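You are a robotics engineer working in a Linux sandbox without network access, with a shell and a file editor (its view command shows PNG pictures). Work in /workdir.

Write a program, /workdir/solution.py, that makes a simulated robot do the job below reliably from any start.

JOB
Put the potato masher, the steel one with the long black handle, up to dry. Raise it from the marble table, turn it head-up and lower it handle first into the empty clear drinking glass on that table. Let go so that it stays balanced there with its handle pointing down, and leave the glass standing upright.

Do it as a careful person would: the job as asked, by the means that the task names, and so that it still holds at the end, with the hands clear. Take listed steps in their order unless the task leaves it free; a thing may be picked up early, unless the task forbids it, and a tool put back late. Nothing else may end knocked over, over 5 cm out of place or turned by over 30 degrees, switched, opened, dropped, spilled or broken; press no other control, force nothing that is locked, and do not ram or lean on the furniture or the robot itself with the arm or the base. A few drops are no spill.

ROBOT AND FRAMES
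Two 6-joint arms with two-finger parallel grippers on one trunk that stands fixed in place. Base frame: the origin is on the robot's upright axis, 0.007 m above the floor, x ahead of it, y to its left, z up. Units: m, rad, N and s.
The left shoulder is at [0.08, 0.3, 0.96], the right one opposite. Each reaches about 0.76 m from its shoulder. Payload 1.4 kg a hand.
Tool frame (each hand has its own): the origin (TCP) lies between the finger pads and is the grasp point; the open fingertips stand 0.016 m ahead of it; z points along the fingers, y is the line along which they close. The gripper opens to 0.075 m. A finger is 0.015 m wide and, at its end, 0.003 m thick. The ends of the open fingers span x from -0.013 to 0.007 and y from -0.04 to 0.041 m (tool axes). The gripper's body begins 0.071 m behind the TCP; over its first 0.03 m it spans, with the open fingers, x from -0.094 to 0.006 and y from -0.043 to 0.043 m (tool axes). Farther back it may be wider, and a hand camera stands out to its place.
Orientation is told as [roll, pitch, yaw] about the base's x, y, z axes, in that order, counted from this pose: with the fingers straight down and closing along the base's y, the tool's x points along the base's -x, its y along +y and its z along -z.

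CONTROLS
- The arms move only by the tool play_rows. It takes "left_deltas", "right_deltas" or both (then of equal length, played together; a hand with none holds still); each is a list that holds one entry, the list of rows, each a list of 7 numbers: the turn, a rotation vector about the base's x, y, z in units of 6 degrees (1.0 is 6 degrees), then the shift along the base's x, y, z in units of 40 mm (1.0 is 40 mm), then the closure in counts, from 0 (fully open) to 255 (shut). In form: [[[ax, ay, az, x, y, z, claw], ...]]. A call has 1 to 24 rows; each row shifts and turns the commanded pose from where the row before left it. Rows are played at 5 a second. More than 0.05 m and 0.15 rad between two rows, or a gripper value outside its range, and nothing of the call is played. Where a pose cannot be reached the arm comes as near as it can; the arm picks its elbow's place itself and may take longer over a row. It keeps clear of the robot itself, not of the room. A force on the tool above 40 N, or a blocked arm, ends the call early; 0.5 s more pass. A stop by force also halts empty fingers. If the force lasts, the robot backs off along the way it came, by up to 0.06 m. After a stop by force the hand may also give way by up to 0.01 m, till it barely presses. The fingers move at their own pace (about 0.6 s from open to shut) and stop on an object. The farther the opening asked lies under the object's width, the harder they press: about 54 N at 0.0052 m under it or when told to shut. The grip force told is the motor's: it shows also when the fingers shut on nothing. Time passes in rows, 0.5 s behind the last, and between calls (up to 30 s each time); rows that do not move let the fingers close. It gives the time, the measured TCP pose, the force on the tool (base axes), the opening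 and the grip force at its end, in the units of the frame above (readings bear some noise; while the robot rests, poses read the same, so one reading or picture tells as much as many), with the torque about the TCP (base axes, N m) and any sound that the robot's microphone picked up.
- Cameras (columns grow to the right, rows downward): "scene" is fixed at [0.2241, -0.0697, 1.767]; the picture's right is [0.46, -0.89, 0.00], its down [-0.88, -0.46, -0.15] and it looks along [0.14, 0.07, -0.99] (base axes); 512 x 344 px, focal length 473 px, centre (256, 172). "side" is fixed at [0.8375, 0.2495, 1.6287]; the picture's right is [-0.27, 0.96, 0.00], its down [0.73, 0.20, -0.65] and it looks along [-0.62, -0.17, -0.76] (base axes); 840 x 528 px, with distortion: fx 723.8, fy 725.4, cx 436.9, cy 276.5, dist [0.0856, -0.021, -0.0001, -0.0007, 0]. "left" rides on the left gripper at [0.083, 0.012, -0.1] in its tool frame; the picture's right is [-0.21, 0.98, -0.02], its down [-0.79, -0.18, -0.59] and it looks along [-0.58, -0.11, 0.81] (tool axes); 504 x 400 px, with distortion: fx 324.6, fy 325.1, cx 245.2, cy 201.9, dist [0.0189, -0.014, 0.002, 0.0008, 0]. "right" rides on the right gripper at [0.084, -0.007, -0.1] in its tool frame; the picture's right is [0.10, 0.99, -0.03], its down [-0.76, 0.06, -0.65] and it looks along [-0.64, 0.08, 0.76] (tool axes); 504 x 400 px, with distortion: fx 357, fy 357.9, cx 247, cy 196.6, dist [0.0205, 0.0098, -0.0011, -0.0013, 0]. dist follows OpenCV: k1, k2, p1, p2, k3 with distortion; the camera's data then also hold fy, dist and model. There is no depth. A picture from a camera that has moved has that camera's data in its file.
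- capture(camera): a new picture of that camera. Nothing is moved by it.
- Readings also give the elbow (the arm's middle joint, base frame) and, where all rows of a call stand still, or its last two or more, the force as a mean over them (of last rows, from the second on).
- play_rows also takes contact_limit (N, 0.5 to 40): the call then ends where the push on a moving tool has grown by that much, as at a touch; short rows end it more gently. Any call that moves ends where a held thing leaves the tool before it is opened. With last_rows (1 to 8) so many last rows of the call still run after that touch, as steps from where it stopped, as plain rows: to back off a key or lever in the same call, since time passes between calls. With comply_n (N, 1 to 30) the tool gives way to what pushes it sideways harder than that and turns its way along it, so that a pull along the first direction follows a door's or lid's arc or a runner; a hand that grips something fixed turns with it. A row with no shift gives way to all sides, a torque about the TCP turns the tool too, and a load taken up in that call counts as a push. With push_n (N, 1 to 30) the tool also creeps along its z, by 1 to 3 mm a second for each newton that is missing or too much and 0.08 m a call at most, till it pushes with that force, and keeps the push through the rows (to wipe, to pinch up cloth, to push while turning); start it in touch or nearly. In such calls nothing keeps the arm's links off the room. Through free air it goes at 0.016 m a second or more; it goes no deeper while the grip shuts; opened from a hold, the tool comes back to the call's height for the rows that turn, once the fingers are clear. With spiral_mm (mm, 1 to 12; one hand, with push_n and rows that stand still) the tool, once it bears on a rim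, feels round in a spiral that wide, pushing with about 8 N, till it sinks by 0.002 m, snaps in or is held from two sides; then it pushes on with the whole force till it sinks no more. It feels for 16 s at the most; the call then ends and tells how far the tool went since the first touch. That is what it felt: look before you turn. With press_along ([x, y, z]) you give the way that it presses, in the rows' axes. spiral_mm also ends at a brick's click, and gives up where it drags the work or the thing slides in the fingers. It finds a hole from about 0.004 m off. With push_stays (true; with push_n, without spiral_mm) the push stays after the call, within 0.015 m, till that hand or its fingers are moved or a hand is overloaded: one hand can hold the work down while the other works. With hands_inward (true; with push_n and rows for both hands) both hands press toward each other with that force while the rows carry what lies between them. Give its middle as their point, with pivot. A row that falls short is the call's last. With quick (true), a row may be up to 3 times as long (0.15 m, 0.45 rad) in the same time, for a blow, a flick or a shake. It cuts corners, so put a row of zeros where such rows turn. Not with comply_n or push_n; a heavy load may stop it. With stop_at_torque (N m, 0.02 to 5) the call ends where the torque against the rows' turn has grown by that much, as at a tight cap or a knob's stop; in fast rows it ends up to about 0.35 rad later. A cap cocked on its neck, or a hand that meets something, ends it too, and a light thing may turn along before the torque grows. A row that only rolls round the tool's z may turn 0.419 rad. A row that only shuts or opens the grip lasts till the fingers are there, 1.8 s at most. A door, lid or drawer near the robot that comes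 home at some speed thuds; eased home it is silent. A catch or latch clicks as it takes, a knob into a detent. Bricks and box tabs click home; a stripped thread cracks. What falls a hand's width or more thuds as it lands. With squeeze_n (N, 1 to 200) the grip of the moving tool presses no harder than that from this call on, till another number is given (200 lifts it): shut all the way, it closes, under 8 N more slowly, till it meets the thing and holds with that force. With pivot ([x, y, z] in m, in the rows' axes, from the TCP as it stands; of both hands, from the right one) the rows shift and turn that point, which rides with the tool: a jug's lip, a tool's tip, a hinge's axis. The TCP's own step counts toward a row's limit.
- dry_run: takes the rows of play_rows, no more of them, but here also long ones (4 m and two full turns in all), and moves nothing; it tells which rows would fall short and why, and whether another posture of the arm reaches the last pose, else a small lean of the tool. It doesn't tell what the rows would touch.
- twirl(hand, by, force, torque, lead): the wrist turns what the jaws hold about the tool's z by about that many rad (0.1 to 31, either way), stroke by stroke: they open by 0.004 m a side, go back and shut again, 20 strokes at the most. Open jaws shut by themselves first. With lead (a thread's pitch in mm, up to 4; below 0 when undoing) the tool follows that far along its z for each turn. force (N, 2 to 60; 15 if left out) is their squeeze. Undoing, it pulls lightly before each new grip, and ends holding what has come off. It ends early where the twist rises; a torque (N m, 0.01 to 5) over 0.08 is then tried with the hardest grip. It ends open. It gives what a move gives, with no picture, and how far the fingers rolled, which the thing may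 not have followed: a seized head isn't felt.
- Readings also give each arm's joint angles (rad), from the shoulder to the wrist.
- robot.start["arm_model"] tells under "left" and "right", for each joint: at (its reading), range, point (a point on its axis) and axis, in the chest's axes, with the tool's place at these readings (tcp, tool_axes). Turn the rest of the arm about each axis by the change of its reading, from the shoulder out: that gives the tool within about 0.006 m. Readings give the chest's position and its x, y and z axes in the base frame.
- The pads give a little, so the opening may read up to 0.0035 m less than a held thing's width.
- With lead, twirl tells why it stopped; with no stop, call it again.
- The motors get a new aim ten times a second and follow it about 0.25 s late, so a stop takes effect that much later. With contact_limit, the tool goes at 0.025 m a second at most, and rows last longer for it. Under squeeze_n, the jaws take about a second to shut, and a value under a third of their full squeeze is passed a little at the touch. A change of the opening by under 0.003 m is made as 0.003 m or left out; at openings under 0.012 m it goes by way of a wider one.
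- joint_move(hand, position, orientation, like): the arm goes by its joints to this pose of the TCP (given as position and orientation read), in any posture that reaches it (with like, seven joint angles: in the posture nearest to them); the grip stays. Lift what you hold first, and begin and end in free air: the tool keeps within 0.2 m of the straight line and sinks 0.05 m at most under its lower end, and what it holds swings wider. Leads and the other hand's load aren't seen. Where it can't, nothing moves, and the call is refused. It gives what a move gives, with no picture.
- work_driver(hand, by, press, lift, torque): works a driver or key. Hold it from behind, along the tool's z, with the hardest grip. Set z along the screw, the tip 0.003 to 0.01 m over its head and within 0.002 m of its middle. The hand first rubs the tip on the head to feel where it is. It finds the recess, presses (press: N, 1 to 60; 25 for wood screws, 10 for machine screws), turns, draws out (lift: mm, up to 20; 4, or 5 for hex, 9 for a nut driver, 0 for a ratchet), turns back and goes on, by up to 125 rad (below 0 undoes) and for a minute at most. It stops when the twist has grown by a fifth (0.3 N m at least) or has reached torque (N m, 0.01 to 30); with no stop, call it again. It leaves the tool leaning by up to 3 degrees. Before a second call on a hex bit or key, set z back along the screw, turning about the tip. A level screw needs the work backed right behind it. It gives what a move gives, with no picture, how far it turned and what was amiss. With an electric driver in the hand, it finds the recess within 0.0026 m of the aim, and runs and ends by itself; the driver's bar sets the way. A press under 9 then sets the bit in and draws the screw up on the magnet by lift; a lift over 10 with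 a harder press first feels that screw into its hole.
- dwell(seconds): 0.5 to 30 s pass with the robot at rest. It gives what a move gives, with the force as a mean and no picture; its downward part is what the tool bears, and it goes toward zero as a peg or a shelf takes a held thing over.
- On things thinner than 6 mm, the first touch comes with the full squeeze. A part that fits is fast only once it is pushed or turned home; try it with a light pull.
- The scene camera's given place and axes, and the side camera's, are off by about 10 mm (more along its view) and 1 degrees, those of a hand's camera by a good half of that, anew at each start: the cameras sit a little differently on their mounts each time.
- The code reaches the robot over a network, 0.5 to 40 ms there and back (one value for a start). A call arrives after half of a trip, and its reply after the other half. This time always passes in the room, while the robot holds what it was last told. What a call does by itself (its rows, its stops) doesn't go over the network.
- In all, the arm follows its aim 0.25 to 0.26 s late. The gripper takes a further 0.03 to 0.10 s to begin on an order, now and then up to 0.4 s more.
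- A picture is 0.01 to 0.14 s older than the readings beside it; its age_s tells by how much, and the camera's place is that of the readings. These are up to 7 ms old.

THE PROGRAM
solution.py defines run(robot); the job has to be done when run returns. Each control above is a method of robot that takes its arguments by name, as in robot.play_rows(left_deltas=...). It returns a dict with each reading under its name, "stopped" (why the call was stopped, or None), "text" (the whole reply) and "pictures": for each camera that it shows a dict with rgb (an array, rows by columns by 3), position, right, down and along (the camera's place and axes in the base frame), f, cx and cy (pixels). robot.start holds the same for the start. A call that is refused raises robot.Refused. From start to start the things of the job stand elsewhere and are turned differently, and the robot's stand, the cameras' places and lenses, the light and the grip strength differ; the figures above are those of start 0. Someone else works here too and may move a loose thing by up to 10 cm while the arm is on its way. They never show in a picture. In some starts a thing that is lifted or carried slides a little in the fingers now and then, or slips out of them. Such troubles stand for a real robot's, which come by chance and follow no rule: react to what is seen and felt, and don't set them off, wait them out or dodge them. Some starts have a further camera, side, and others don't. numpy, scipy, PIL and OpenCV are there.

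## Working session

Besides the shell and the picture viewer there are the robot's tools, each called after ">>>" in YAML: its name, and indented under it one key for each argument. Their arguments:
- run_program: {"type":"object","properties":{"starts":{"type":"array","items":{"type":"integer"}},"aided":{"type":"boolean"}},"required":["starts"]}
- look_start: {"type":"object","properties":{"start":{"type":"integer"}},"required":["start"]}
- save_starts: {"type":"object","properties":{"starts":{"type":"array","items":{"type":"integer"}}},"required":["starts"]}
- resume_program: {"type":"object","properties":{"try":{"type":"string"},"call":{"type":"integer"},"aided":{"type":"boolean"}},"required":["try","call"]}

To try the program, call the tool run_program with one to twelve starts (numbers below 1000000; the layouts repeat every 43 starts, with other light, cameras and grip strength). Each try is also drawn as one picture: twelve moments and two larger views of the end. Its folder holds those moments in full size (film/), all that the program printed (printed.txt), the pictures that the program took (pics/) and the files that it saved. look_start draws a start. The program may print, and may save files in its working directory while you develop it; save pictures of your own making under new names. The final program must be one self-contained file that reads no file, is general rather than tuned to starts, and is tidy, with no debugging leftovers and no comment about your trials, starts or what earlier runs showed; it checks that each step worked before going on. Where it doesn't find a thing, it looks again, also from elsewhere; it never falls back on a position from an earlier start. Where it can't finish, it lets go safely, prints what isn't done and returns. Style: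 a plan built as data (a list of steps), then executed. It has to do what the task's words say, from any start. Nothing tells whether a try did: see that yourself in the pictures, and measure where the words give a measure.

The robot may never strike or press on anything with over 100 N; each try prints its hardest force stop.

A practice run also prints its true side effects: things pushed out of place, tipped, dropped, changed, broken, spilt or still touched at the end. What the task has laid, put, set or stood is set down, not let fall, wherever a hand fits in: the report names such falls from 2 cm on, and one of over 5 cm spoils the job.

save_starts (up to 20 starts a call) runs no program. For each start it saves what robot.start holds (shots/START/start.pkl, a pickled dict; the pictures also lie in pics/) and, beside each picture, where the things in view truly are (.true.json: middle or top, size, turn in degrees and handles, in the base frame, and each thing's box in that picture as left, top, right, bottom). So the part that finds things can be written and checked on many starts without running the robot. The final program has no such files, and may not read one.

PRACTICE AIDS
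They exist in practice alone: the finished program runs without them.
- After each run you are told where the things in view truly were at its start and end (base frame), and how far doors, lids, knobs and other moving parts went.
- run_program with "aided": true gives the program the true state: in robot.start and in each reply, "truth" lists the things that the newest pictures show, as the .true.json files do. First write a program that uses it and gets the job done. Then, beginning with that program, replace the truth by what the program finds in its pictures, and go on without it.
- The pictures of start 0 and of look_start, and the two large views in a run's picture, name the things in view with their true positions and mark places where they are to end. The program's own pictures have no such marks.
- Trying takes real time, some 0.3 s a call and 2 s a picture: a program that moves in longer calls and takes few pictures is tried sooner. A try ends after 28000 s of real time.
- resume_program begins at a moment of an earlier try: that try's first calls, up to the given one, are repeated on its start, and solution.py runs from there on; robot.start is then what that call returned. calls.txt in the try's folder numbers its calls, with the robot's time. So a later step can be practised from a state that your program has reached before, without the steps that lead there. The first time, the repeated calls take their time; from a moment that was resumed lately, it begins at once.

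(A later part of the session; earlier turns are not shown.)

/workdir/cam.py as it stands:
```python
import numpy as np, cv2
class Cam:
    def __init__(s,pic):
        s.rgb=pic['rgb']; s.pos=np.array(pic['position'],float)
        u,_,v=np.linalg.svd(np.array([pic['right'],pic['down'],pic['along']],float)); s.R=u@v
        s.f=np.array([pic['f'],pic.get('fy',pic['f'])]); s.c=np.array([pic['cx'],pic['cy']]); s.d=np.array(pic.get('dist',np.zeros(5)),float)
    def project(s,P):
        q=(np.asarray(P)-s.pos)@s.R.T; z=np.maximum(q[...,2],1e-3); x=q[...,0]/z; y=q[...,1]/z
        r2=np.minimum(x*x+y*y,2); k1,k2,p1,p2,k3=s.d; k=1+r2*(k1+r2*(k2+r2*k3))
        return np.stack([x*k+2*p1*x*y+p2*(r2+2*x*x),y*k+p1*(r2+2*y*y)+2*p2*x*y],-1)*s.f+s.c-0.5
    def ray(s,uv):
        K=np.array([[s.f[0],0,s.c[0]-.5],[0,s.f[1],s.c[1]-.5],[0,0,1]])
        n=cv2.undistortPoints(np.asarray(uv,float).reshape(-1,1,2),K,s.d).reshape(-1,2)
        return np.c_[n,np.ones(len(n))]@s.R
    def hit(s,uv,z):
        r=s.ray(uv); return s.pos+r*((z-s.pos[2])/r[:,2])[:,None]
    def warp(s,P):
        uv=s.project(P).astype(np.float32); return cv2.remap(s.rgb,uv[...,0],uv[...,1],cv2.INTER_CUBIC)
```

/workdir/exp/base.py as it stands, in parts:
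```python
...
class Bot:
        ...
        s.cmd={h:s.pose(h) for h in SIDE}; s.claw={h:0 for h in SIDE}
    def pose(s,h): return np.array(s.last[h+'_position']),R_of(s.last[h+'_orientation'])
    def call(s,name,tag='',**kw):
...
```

View /workdir/tmp/m1.png

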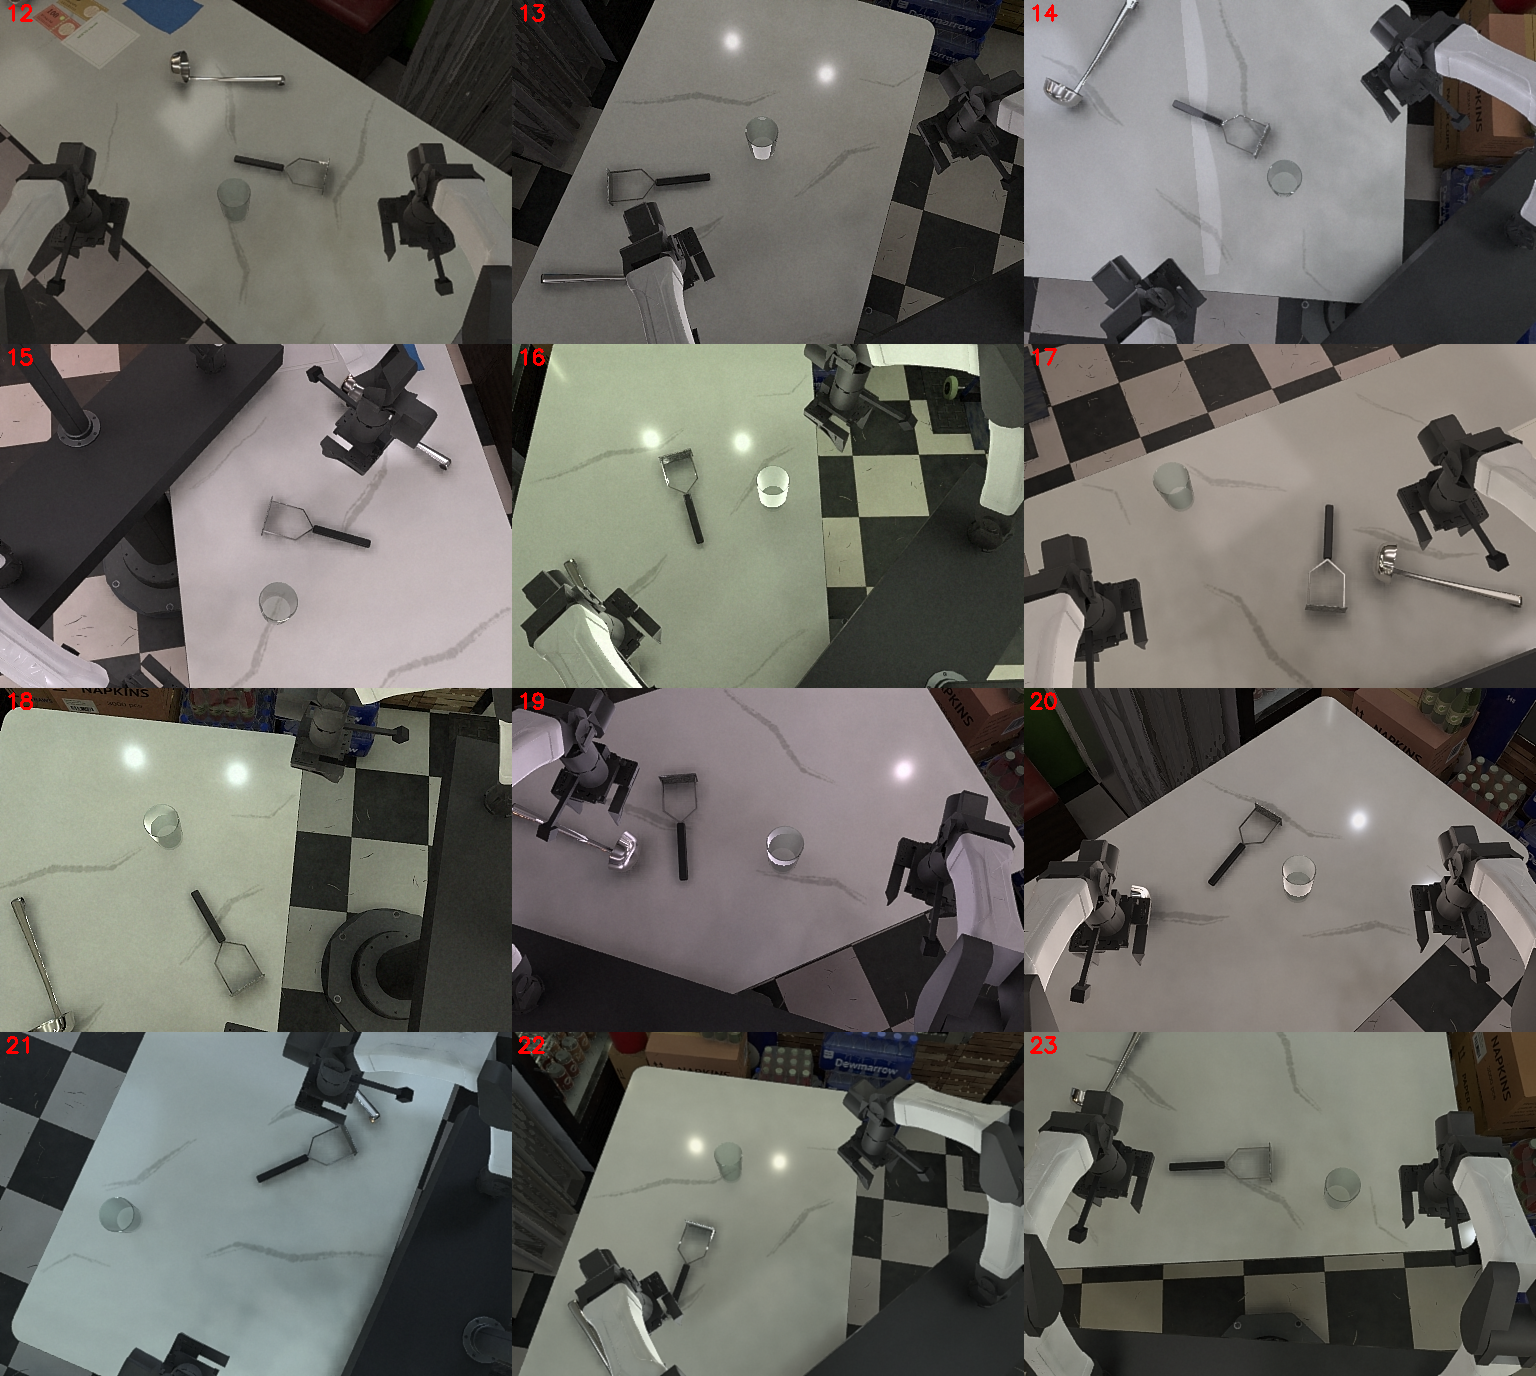

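View /workdir/tmp/m2.png

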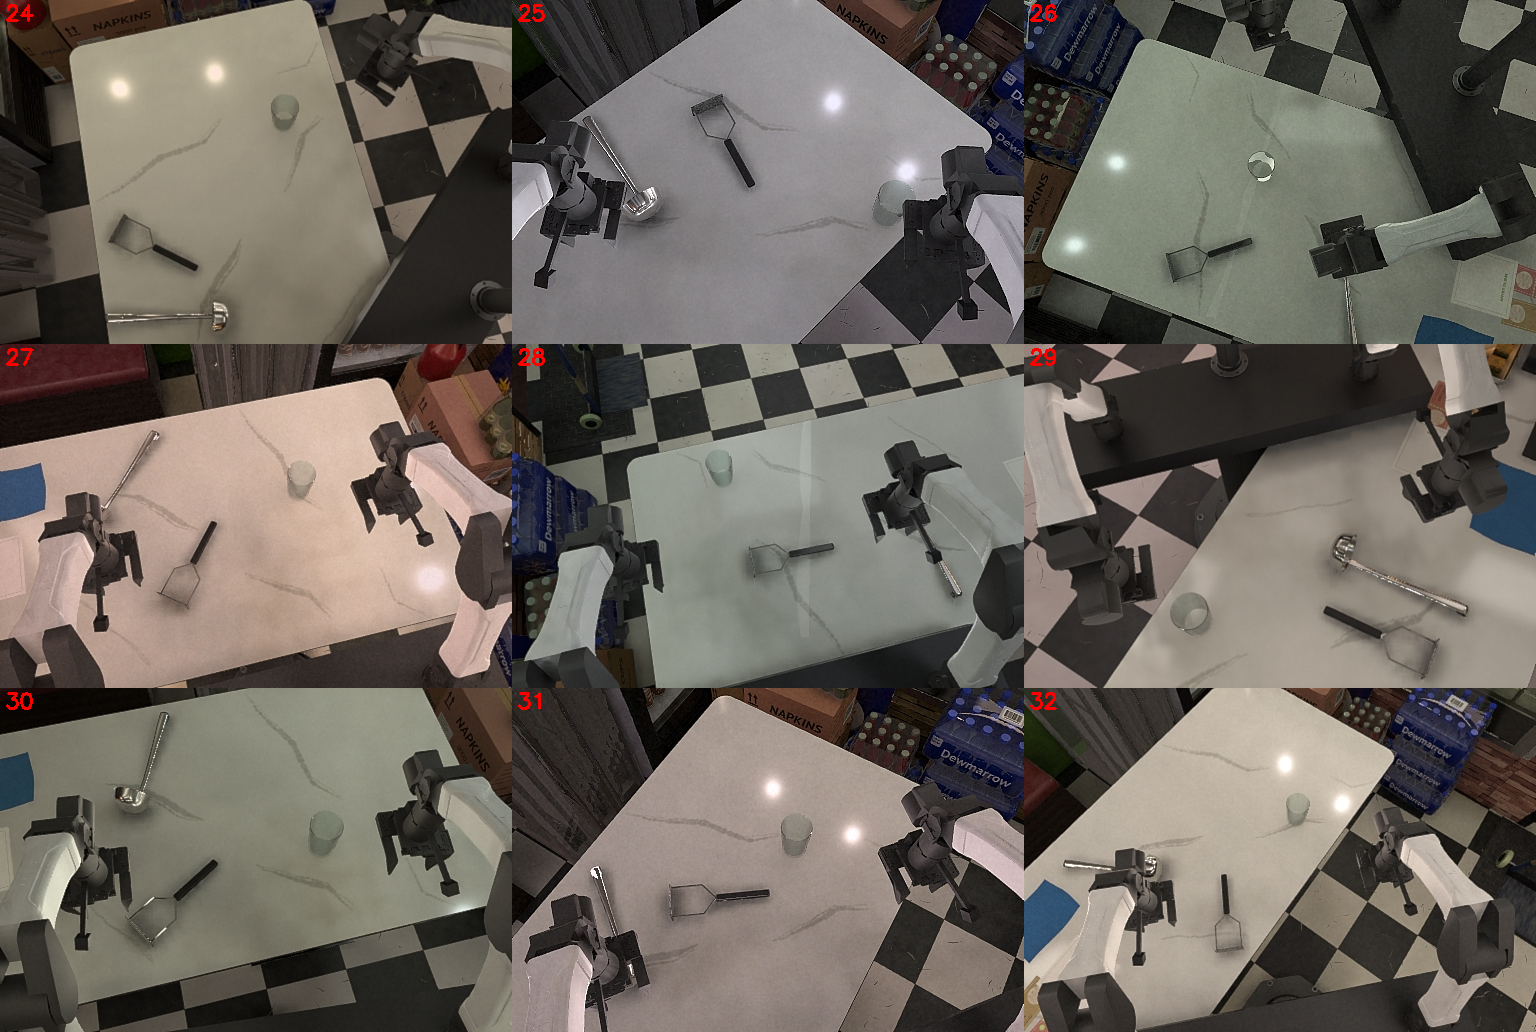

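```bash
mkdir -p /workdir/src && cd /workdir && cat > src/a_model.py <<'E'
"""Stand the potato masher, handle down, in the drinking glass.

The masher is taken by its plate, which holds it square to the fingers. Where the plate is out of
reach, the masher is first drawn closer by its handle. One hand carries it; the camera of the other
guides the handle into the glass. Poses are 4 x 4 matrices in the base frame; units are m and rad.
"""
import itertools
from collections import namedtuple

import cv2
import numpy as np
from scipy.spatial.transform import Rotation

X, Y, Z = np.eye(3)
rad = np.radians
norm = np.linalg.norm


class Setback(Exception):
    """A step did not work."""


# ---------------------------------------------------------------- geometry

def turn(vector):
    """Rotation matrices of rotation vectors."""
    vector = np.asarray(vector, float)
    angle = norm(vector, axis=-1)[..., None, None] / np.pi
    cross = np.cross(np.eye(3), vector[..., None, :])
    return np.eye(3) + np.sinc(angle) * cross + 0.5 * np.sinc(angle / 2) ** 2 * cross @ cross


def about(axis, angle):
    return turn(np.asarray(angle, float)[..., None] * axis)


def pose(position=np.zeros(3), rotation=np.eye(3)):
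    position, rotation = np.asarray(position, float), np.asarray(rotation, float)
    result = np.zeros(np.broadcast_shapes(position.shape[:-1], rotation.shape[:-2]) + (4, 4))
    result[..., :3, :3], result[..., :3, 3], result[..., 3, 3] = rotation, position, 1
    return result


def inverse(frame):
    return np.linalg.inv(frame)


def place(frame, points):
    """Points given in a frame (or in each of many frames), in base coordinates."""
    points = np.asarray(points, float)
    origin = frame[..., :3, 3] if points.ndim == 1 else frame[..., None, :3, 3]
    return points @ np.swapaxes(frame[..., :3, :3], -1, -2) + origin


def unit(vector):
    return vector / (norm(vector, axis=-1, keepdims=True) + 1e-12)


def heading(angle):
    return about(Z, angle)[..., 0]


def turn_between(first, second):
    """Rotation vector that takes the first pose's axes to the second's."""
    return Rotation.from_matrix(second[..., :3, :3] @ np.swapaxes(first[..., :3, :3], -1, -2)).as_rotvec()


def blend(first, second, shares):
    """Poses on the straight way between two poses."""
    shares = np.asarray(shares)[:, None]
    return pose(first[:3, 3] + shares * (second - first)[:3, 3],
                turn(shares * turn_between(first, second)) @ first[:3, :3])


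def grid(*axes):
    """All combinations of the given values, one flat array for each axis."""
    return [values.ravel() for values in np.meshgrid(*axes, indexing='ij')]


# ---------------------------------------------------------------- the robot

SIDE = {'left': 1, 'right': -1}
OTHER = {'left': 'right', 'right': 'left'}
SHOULDER = {hand: np.array([0.06, 0.3 * side, 0.96]) for hand, side in SIDE.items()}
SHOULDER_LINK, UPPER_ARM, FOREARM, WRIST_LINK = 0.02, 0.264, np.array([0.245, 0, 0.06]), 0.074
WRIST_TO_TOOL = pose([0.1662, 0, -0.044], about(Y, np.pi / 2))
JOINT_LOW = np.array([-2.0, -1.536, 0.5, -1.536, -1.536, -2.059])
JOINT_HIGH = np.array([2.0, 2.059, 3.054, 1.536, 1.536, 2.059])
TOOL_DOWN = np.diag([-1.0, 1.0, -1.0])
BEAM_MIDDLE, BEAM_HALF = np.array([0.075, 0, 0.862]), np.array([0.115, 0.41, 0.032])

# Balls (x, y, z, radius) that fill the upper arm, the forearm, the wrist and the open hand.
LINK_BALLS = [np.array(balls) for balls in (
    [[0, 0, 0.09, 0.045], [0, 0, 0.18, 0.045], [0, 0, 0.264, 0.06]],
    [[0.04, 0, 0.05, 0.055], [0.11, 0, 0.06, 0.042], [0.18, 0, 0.06, 0.042], [0.245, 0, 0.06, 0.045]],
    [[0.03, 0, 0.04, 0.04], [0.074, 0, 0.045, 0.04]],
    [[-0.044, 0, -0.175, 0.036], [-0.044, 0, -0.125, 0.036], [0.02, 0, -0.12, 0.02],
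     [0.055, 0, -0.12, 0.015], [0.088, 0, -0.116, 0.022]]
    + [[x, y * side, z, radius] for side in (1, -1) for x, y, z, radius in (
        (-0.075, 0.03, -0.08, 0.028), (-0.015, 0.03, -0.08, 0.028), (-0.07, 0.062, -0.066, 0.018),
        (-0.04, 0.06, -0.053, 0.019), (-0.008, 0.06, -0.055, 0.019), (-0.028, 0.051, -0.028, 0.012),
        (-0.004, 0.051, -0.024, 0.012))],
)]
BALL_RADII = np.concatenate([balls[:, 3] for balls in LINK_BALLS])
FINGERTIPS = np.array([[-0.002, 0.041, 0.006, 0.01], [-0.002, -0.041, 0.006, 0.01]])


def links(hand, joints):
    """Poses of the upper arm, the forearm, the wrist and the tool."""
    swing, shoulder, elbow, pitch, yaw, roll = np.moveaxis(np.asarray(joints, float), -1, 0)
    upper = pose(SHOULDER[hand], about(Z, swing)) @ pose(SHOULDER_LINK * X, about(Y, shoulder))
    fore = upper @ pose(UPPER_ARM * Z, about(Y, elbow - np.pi / 2))
    wrist = fore @ pose(FOREARM, about(Y, pitch))
    return upper, fore, wrist, wrist @ pose(WRIST_LINK * X, about(Z, yaw) @ about(X, roll)) @ WRIST_TO_TOOL


def joints_for(hand, tool):
    """Joint angles for tool poses, and the play left to the nearest limit (below 0: out of reach)."""
    wrist = tool @ inverse(WRIST_TO_TOOL)
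    x, y, z = np.moveaxis(wrist[..., :3, 3] - SHOULDER[hand], -1, 0)
    swing = np.arctan2(y, x)
    local = about(Z, -swing) @ wrist[..., :3, :3]
    slope = np.arctan2(-local[..., 2, 0], local[..., 0, 0])
    yaw = np.arcsin(np.clip(local[..., 1, 0], -1, 1))
    roll = np.arctan2(-local[..., 1, 2], local[..., 1, 1])
    out = np.hypot(x, y) - WRIST_LINK * np.cos(slope) - SHOULDER_LINK
    up = z + WRIST_LINK * np.sin(slope)
    a, b, span = UPPER_ARM, norm(FOREARM), np.hypot(out, up)
    c = np.clip(span, 0.05, a + b - 1e-6)
    shoulder = np.pi / 2 - np.arctan2(up, out) - np.arccos((a * a + c * c - b * b) / (2 * a * c))
    elbow = np.pi - np.arccos((a * a + b * b - c * c) / (2 * a * b)) + np.arctan2(FOREARM[2], FOREARM[0])
    joints = np.stack([swing, shoulder, elbow, slope - shoulder - elbow + np.pi / 2, yaw, roll], -1)
    play = np.minimum(joints - JOINT_LOW, JOINT_HIGH - joints).min(-1)
    return joints, np.minimum(play, 10 * (a + b - span))


def arm_balls(hand, joints):
    """Middles of the balls that fill an arm; their radii are BALL_RADII."""
    return np.concatenate([place(link, balls[:, :3])
                           for link, balls in zip(links(hand, joints), LINK_BALLS)], -2)


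def read_tool(reply, hand):
    rotation = Rotation.from_euler('xyz', reply[hand + '_orientation']).as_matrix() @ TOOL_DOWN
    return pose(reply[hand + '_position'], rotation)


E
cat > tmp/t1.py <<'E'
import sys,pickle; sys.path.insert(0,'.'); sys.path.insert(0,'src')
from a_model import *
from cam import Cam
ims=[]
for i in (0,6,7,9):
  for name in('scene','side'):
    d=pickle.load(open(f'shots/{i}/start.pkl','rb')); cam=Cam(d['pictures'][name]); im=cv2.convertScaleAbs(cam.rgb[...,::-1],alpha=1.5).copy()
    for h in SIDE:
        T=read_tool(d,h); q,m=joints_for(h,T); assert np.allclose(links(h,q)[-1],T)
        if name=='scene': print(q.round(3),d[h+'_joint angles'])
        B=arm_balls(h,q)
        for b,r in zip(B,BALL_RADII):
            u=cam.project(b); cv2.circle(im,tuple(int(v) for v in u),int(r*cam.f[0]/((b-cam.pos)@cam.R[2])),(0,0,255),1)
    ims.append(cv2.resize(im,(640,420)))
cv2.imwrite('tmp/a.png',np.vstack([np.hstack(ims[k:k+2]) for k in (0,2,6)]))
E
python tmp/t1.py
```

```text
[-0.005  0.466  1.63   1.047  0.005  0.005] [0.005, 0.466, 0.0, 1.628, 1.047, 1.576, -0.005]
[-1.000e-03  4.690e-01  1.631e+00  1.057e+00 -7.000e-03 -5.000e-03] [-0.002, 0.469, 0.0, 1.63, 1.058, 1.578, -0.005]
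[-0.006  0.46   1.612  1.083 -0.007  0.003] [0.005, 0.459, 0.0, 1.613, 1.084, 1.564, -0.003]
[ 0.005  0.468  1.629  1.041 -0.005 -0.006] [0.005, 0.468, 0.0, 1.628, 1.04, 1.576, -0.005]
[-0.004  0.465  1.628  1.045  0.005  0.005] [0.005, 0.466, 0.0, 1.627, 1.045, 1.576, -0.005]
[ 0.006  0.468  1.63   1.044  0.007 -0.006] [0.005, 0.468, 0.0, 1.63, 1.044, 1.564, -0.005]
[-0.004  0.468  1.627  1.049 -0.006  0.005] [0.003, 0.466, 0.0, 1.628, 1.049, 1.566, -0.005]
[ 0.003  0.467  1.631  1.042 -0.006 -0.006] [0.003, 0.468, 0.0, 1.63, 1.044, 1.576, -0.005]
```

View /workdir/tmp/a.png

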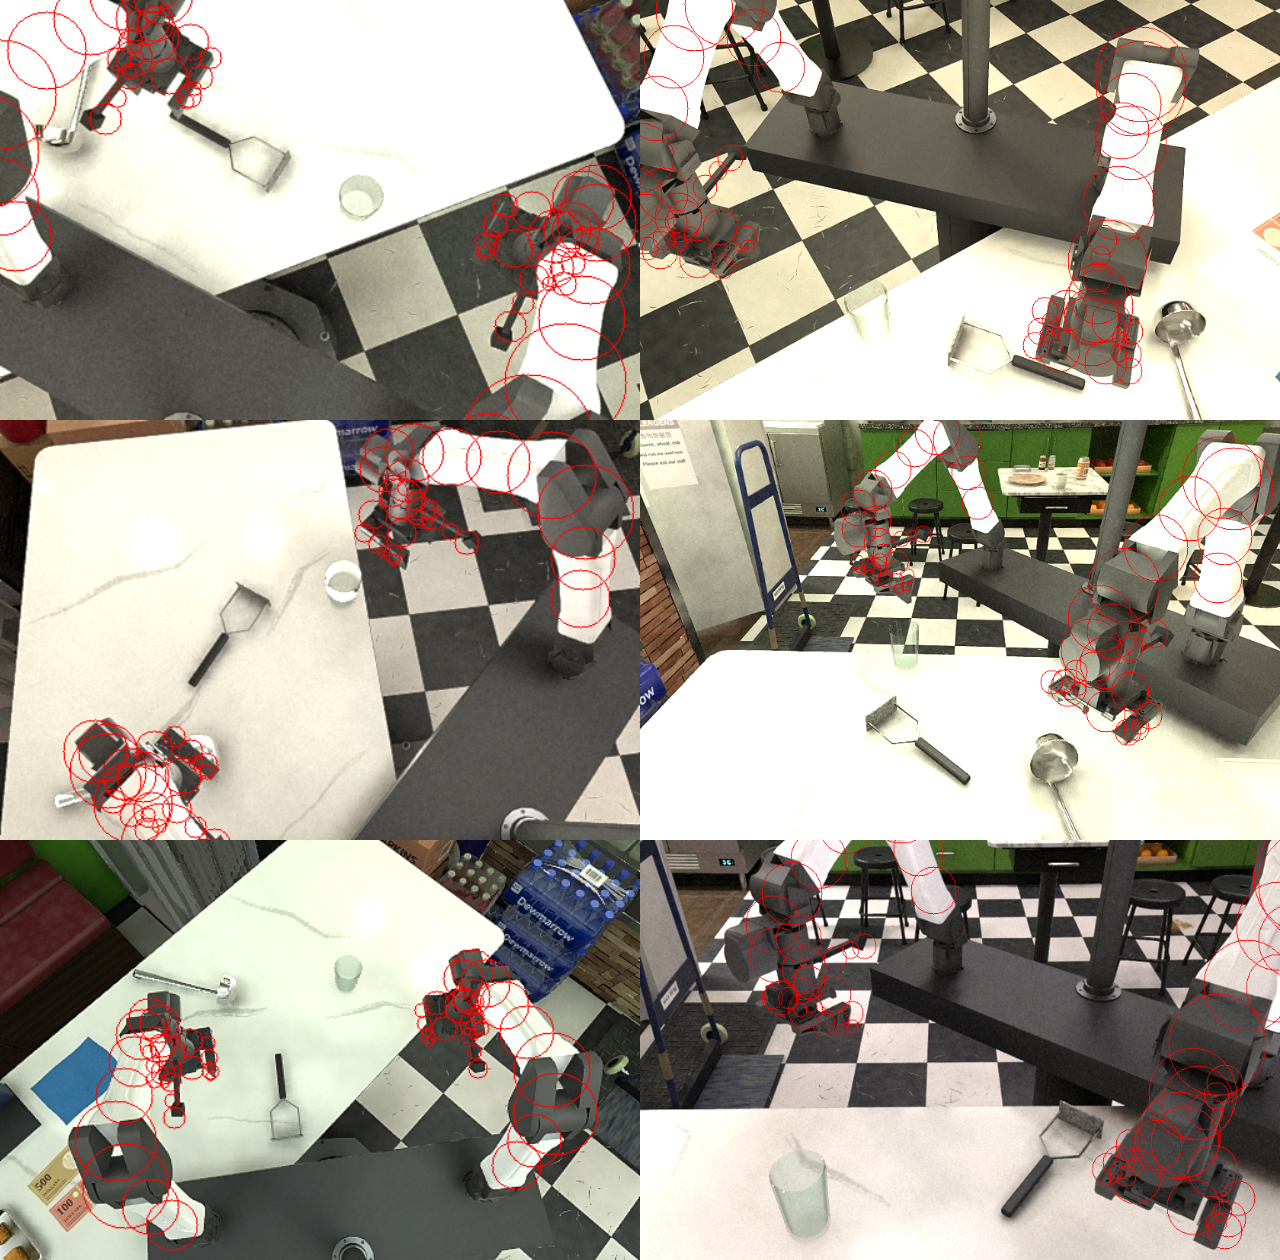

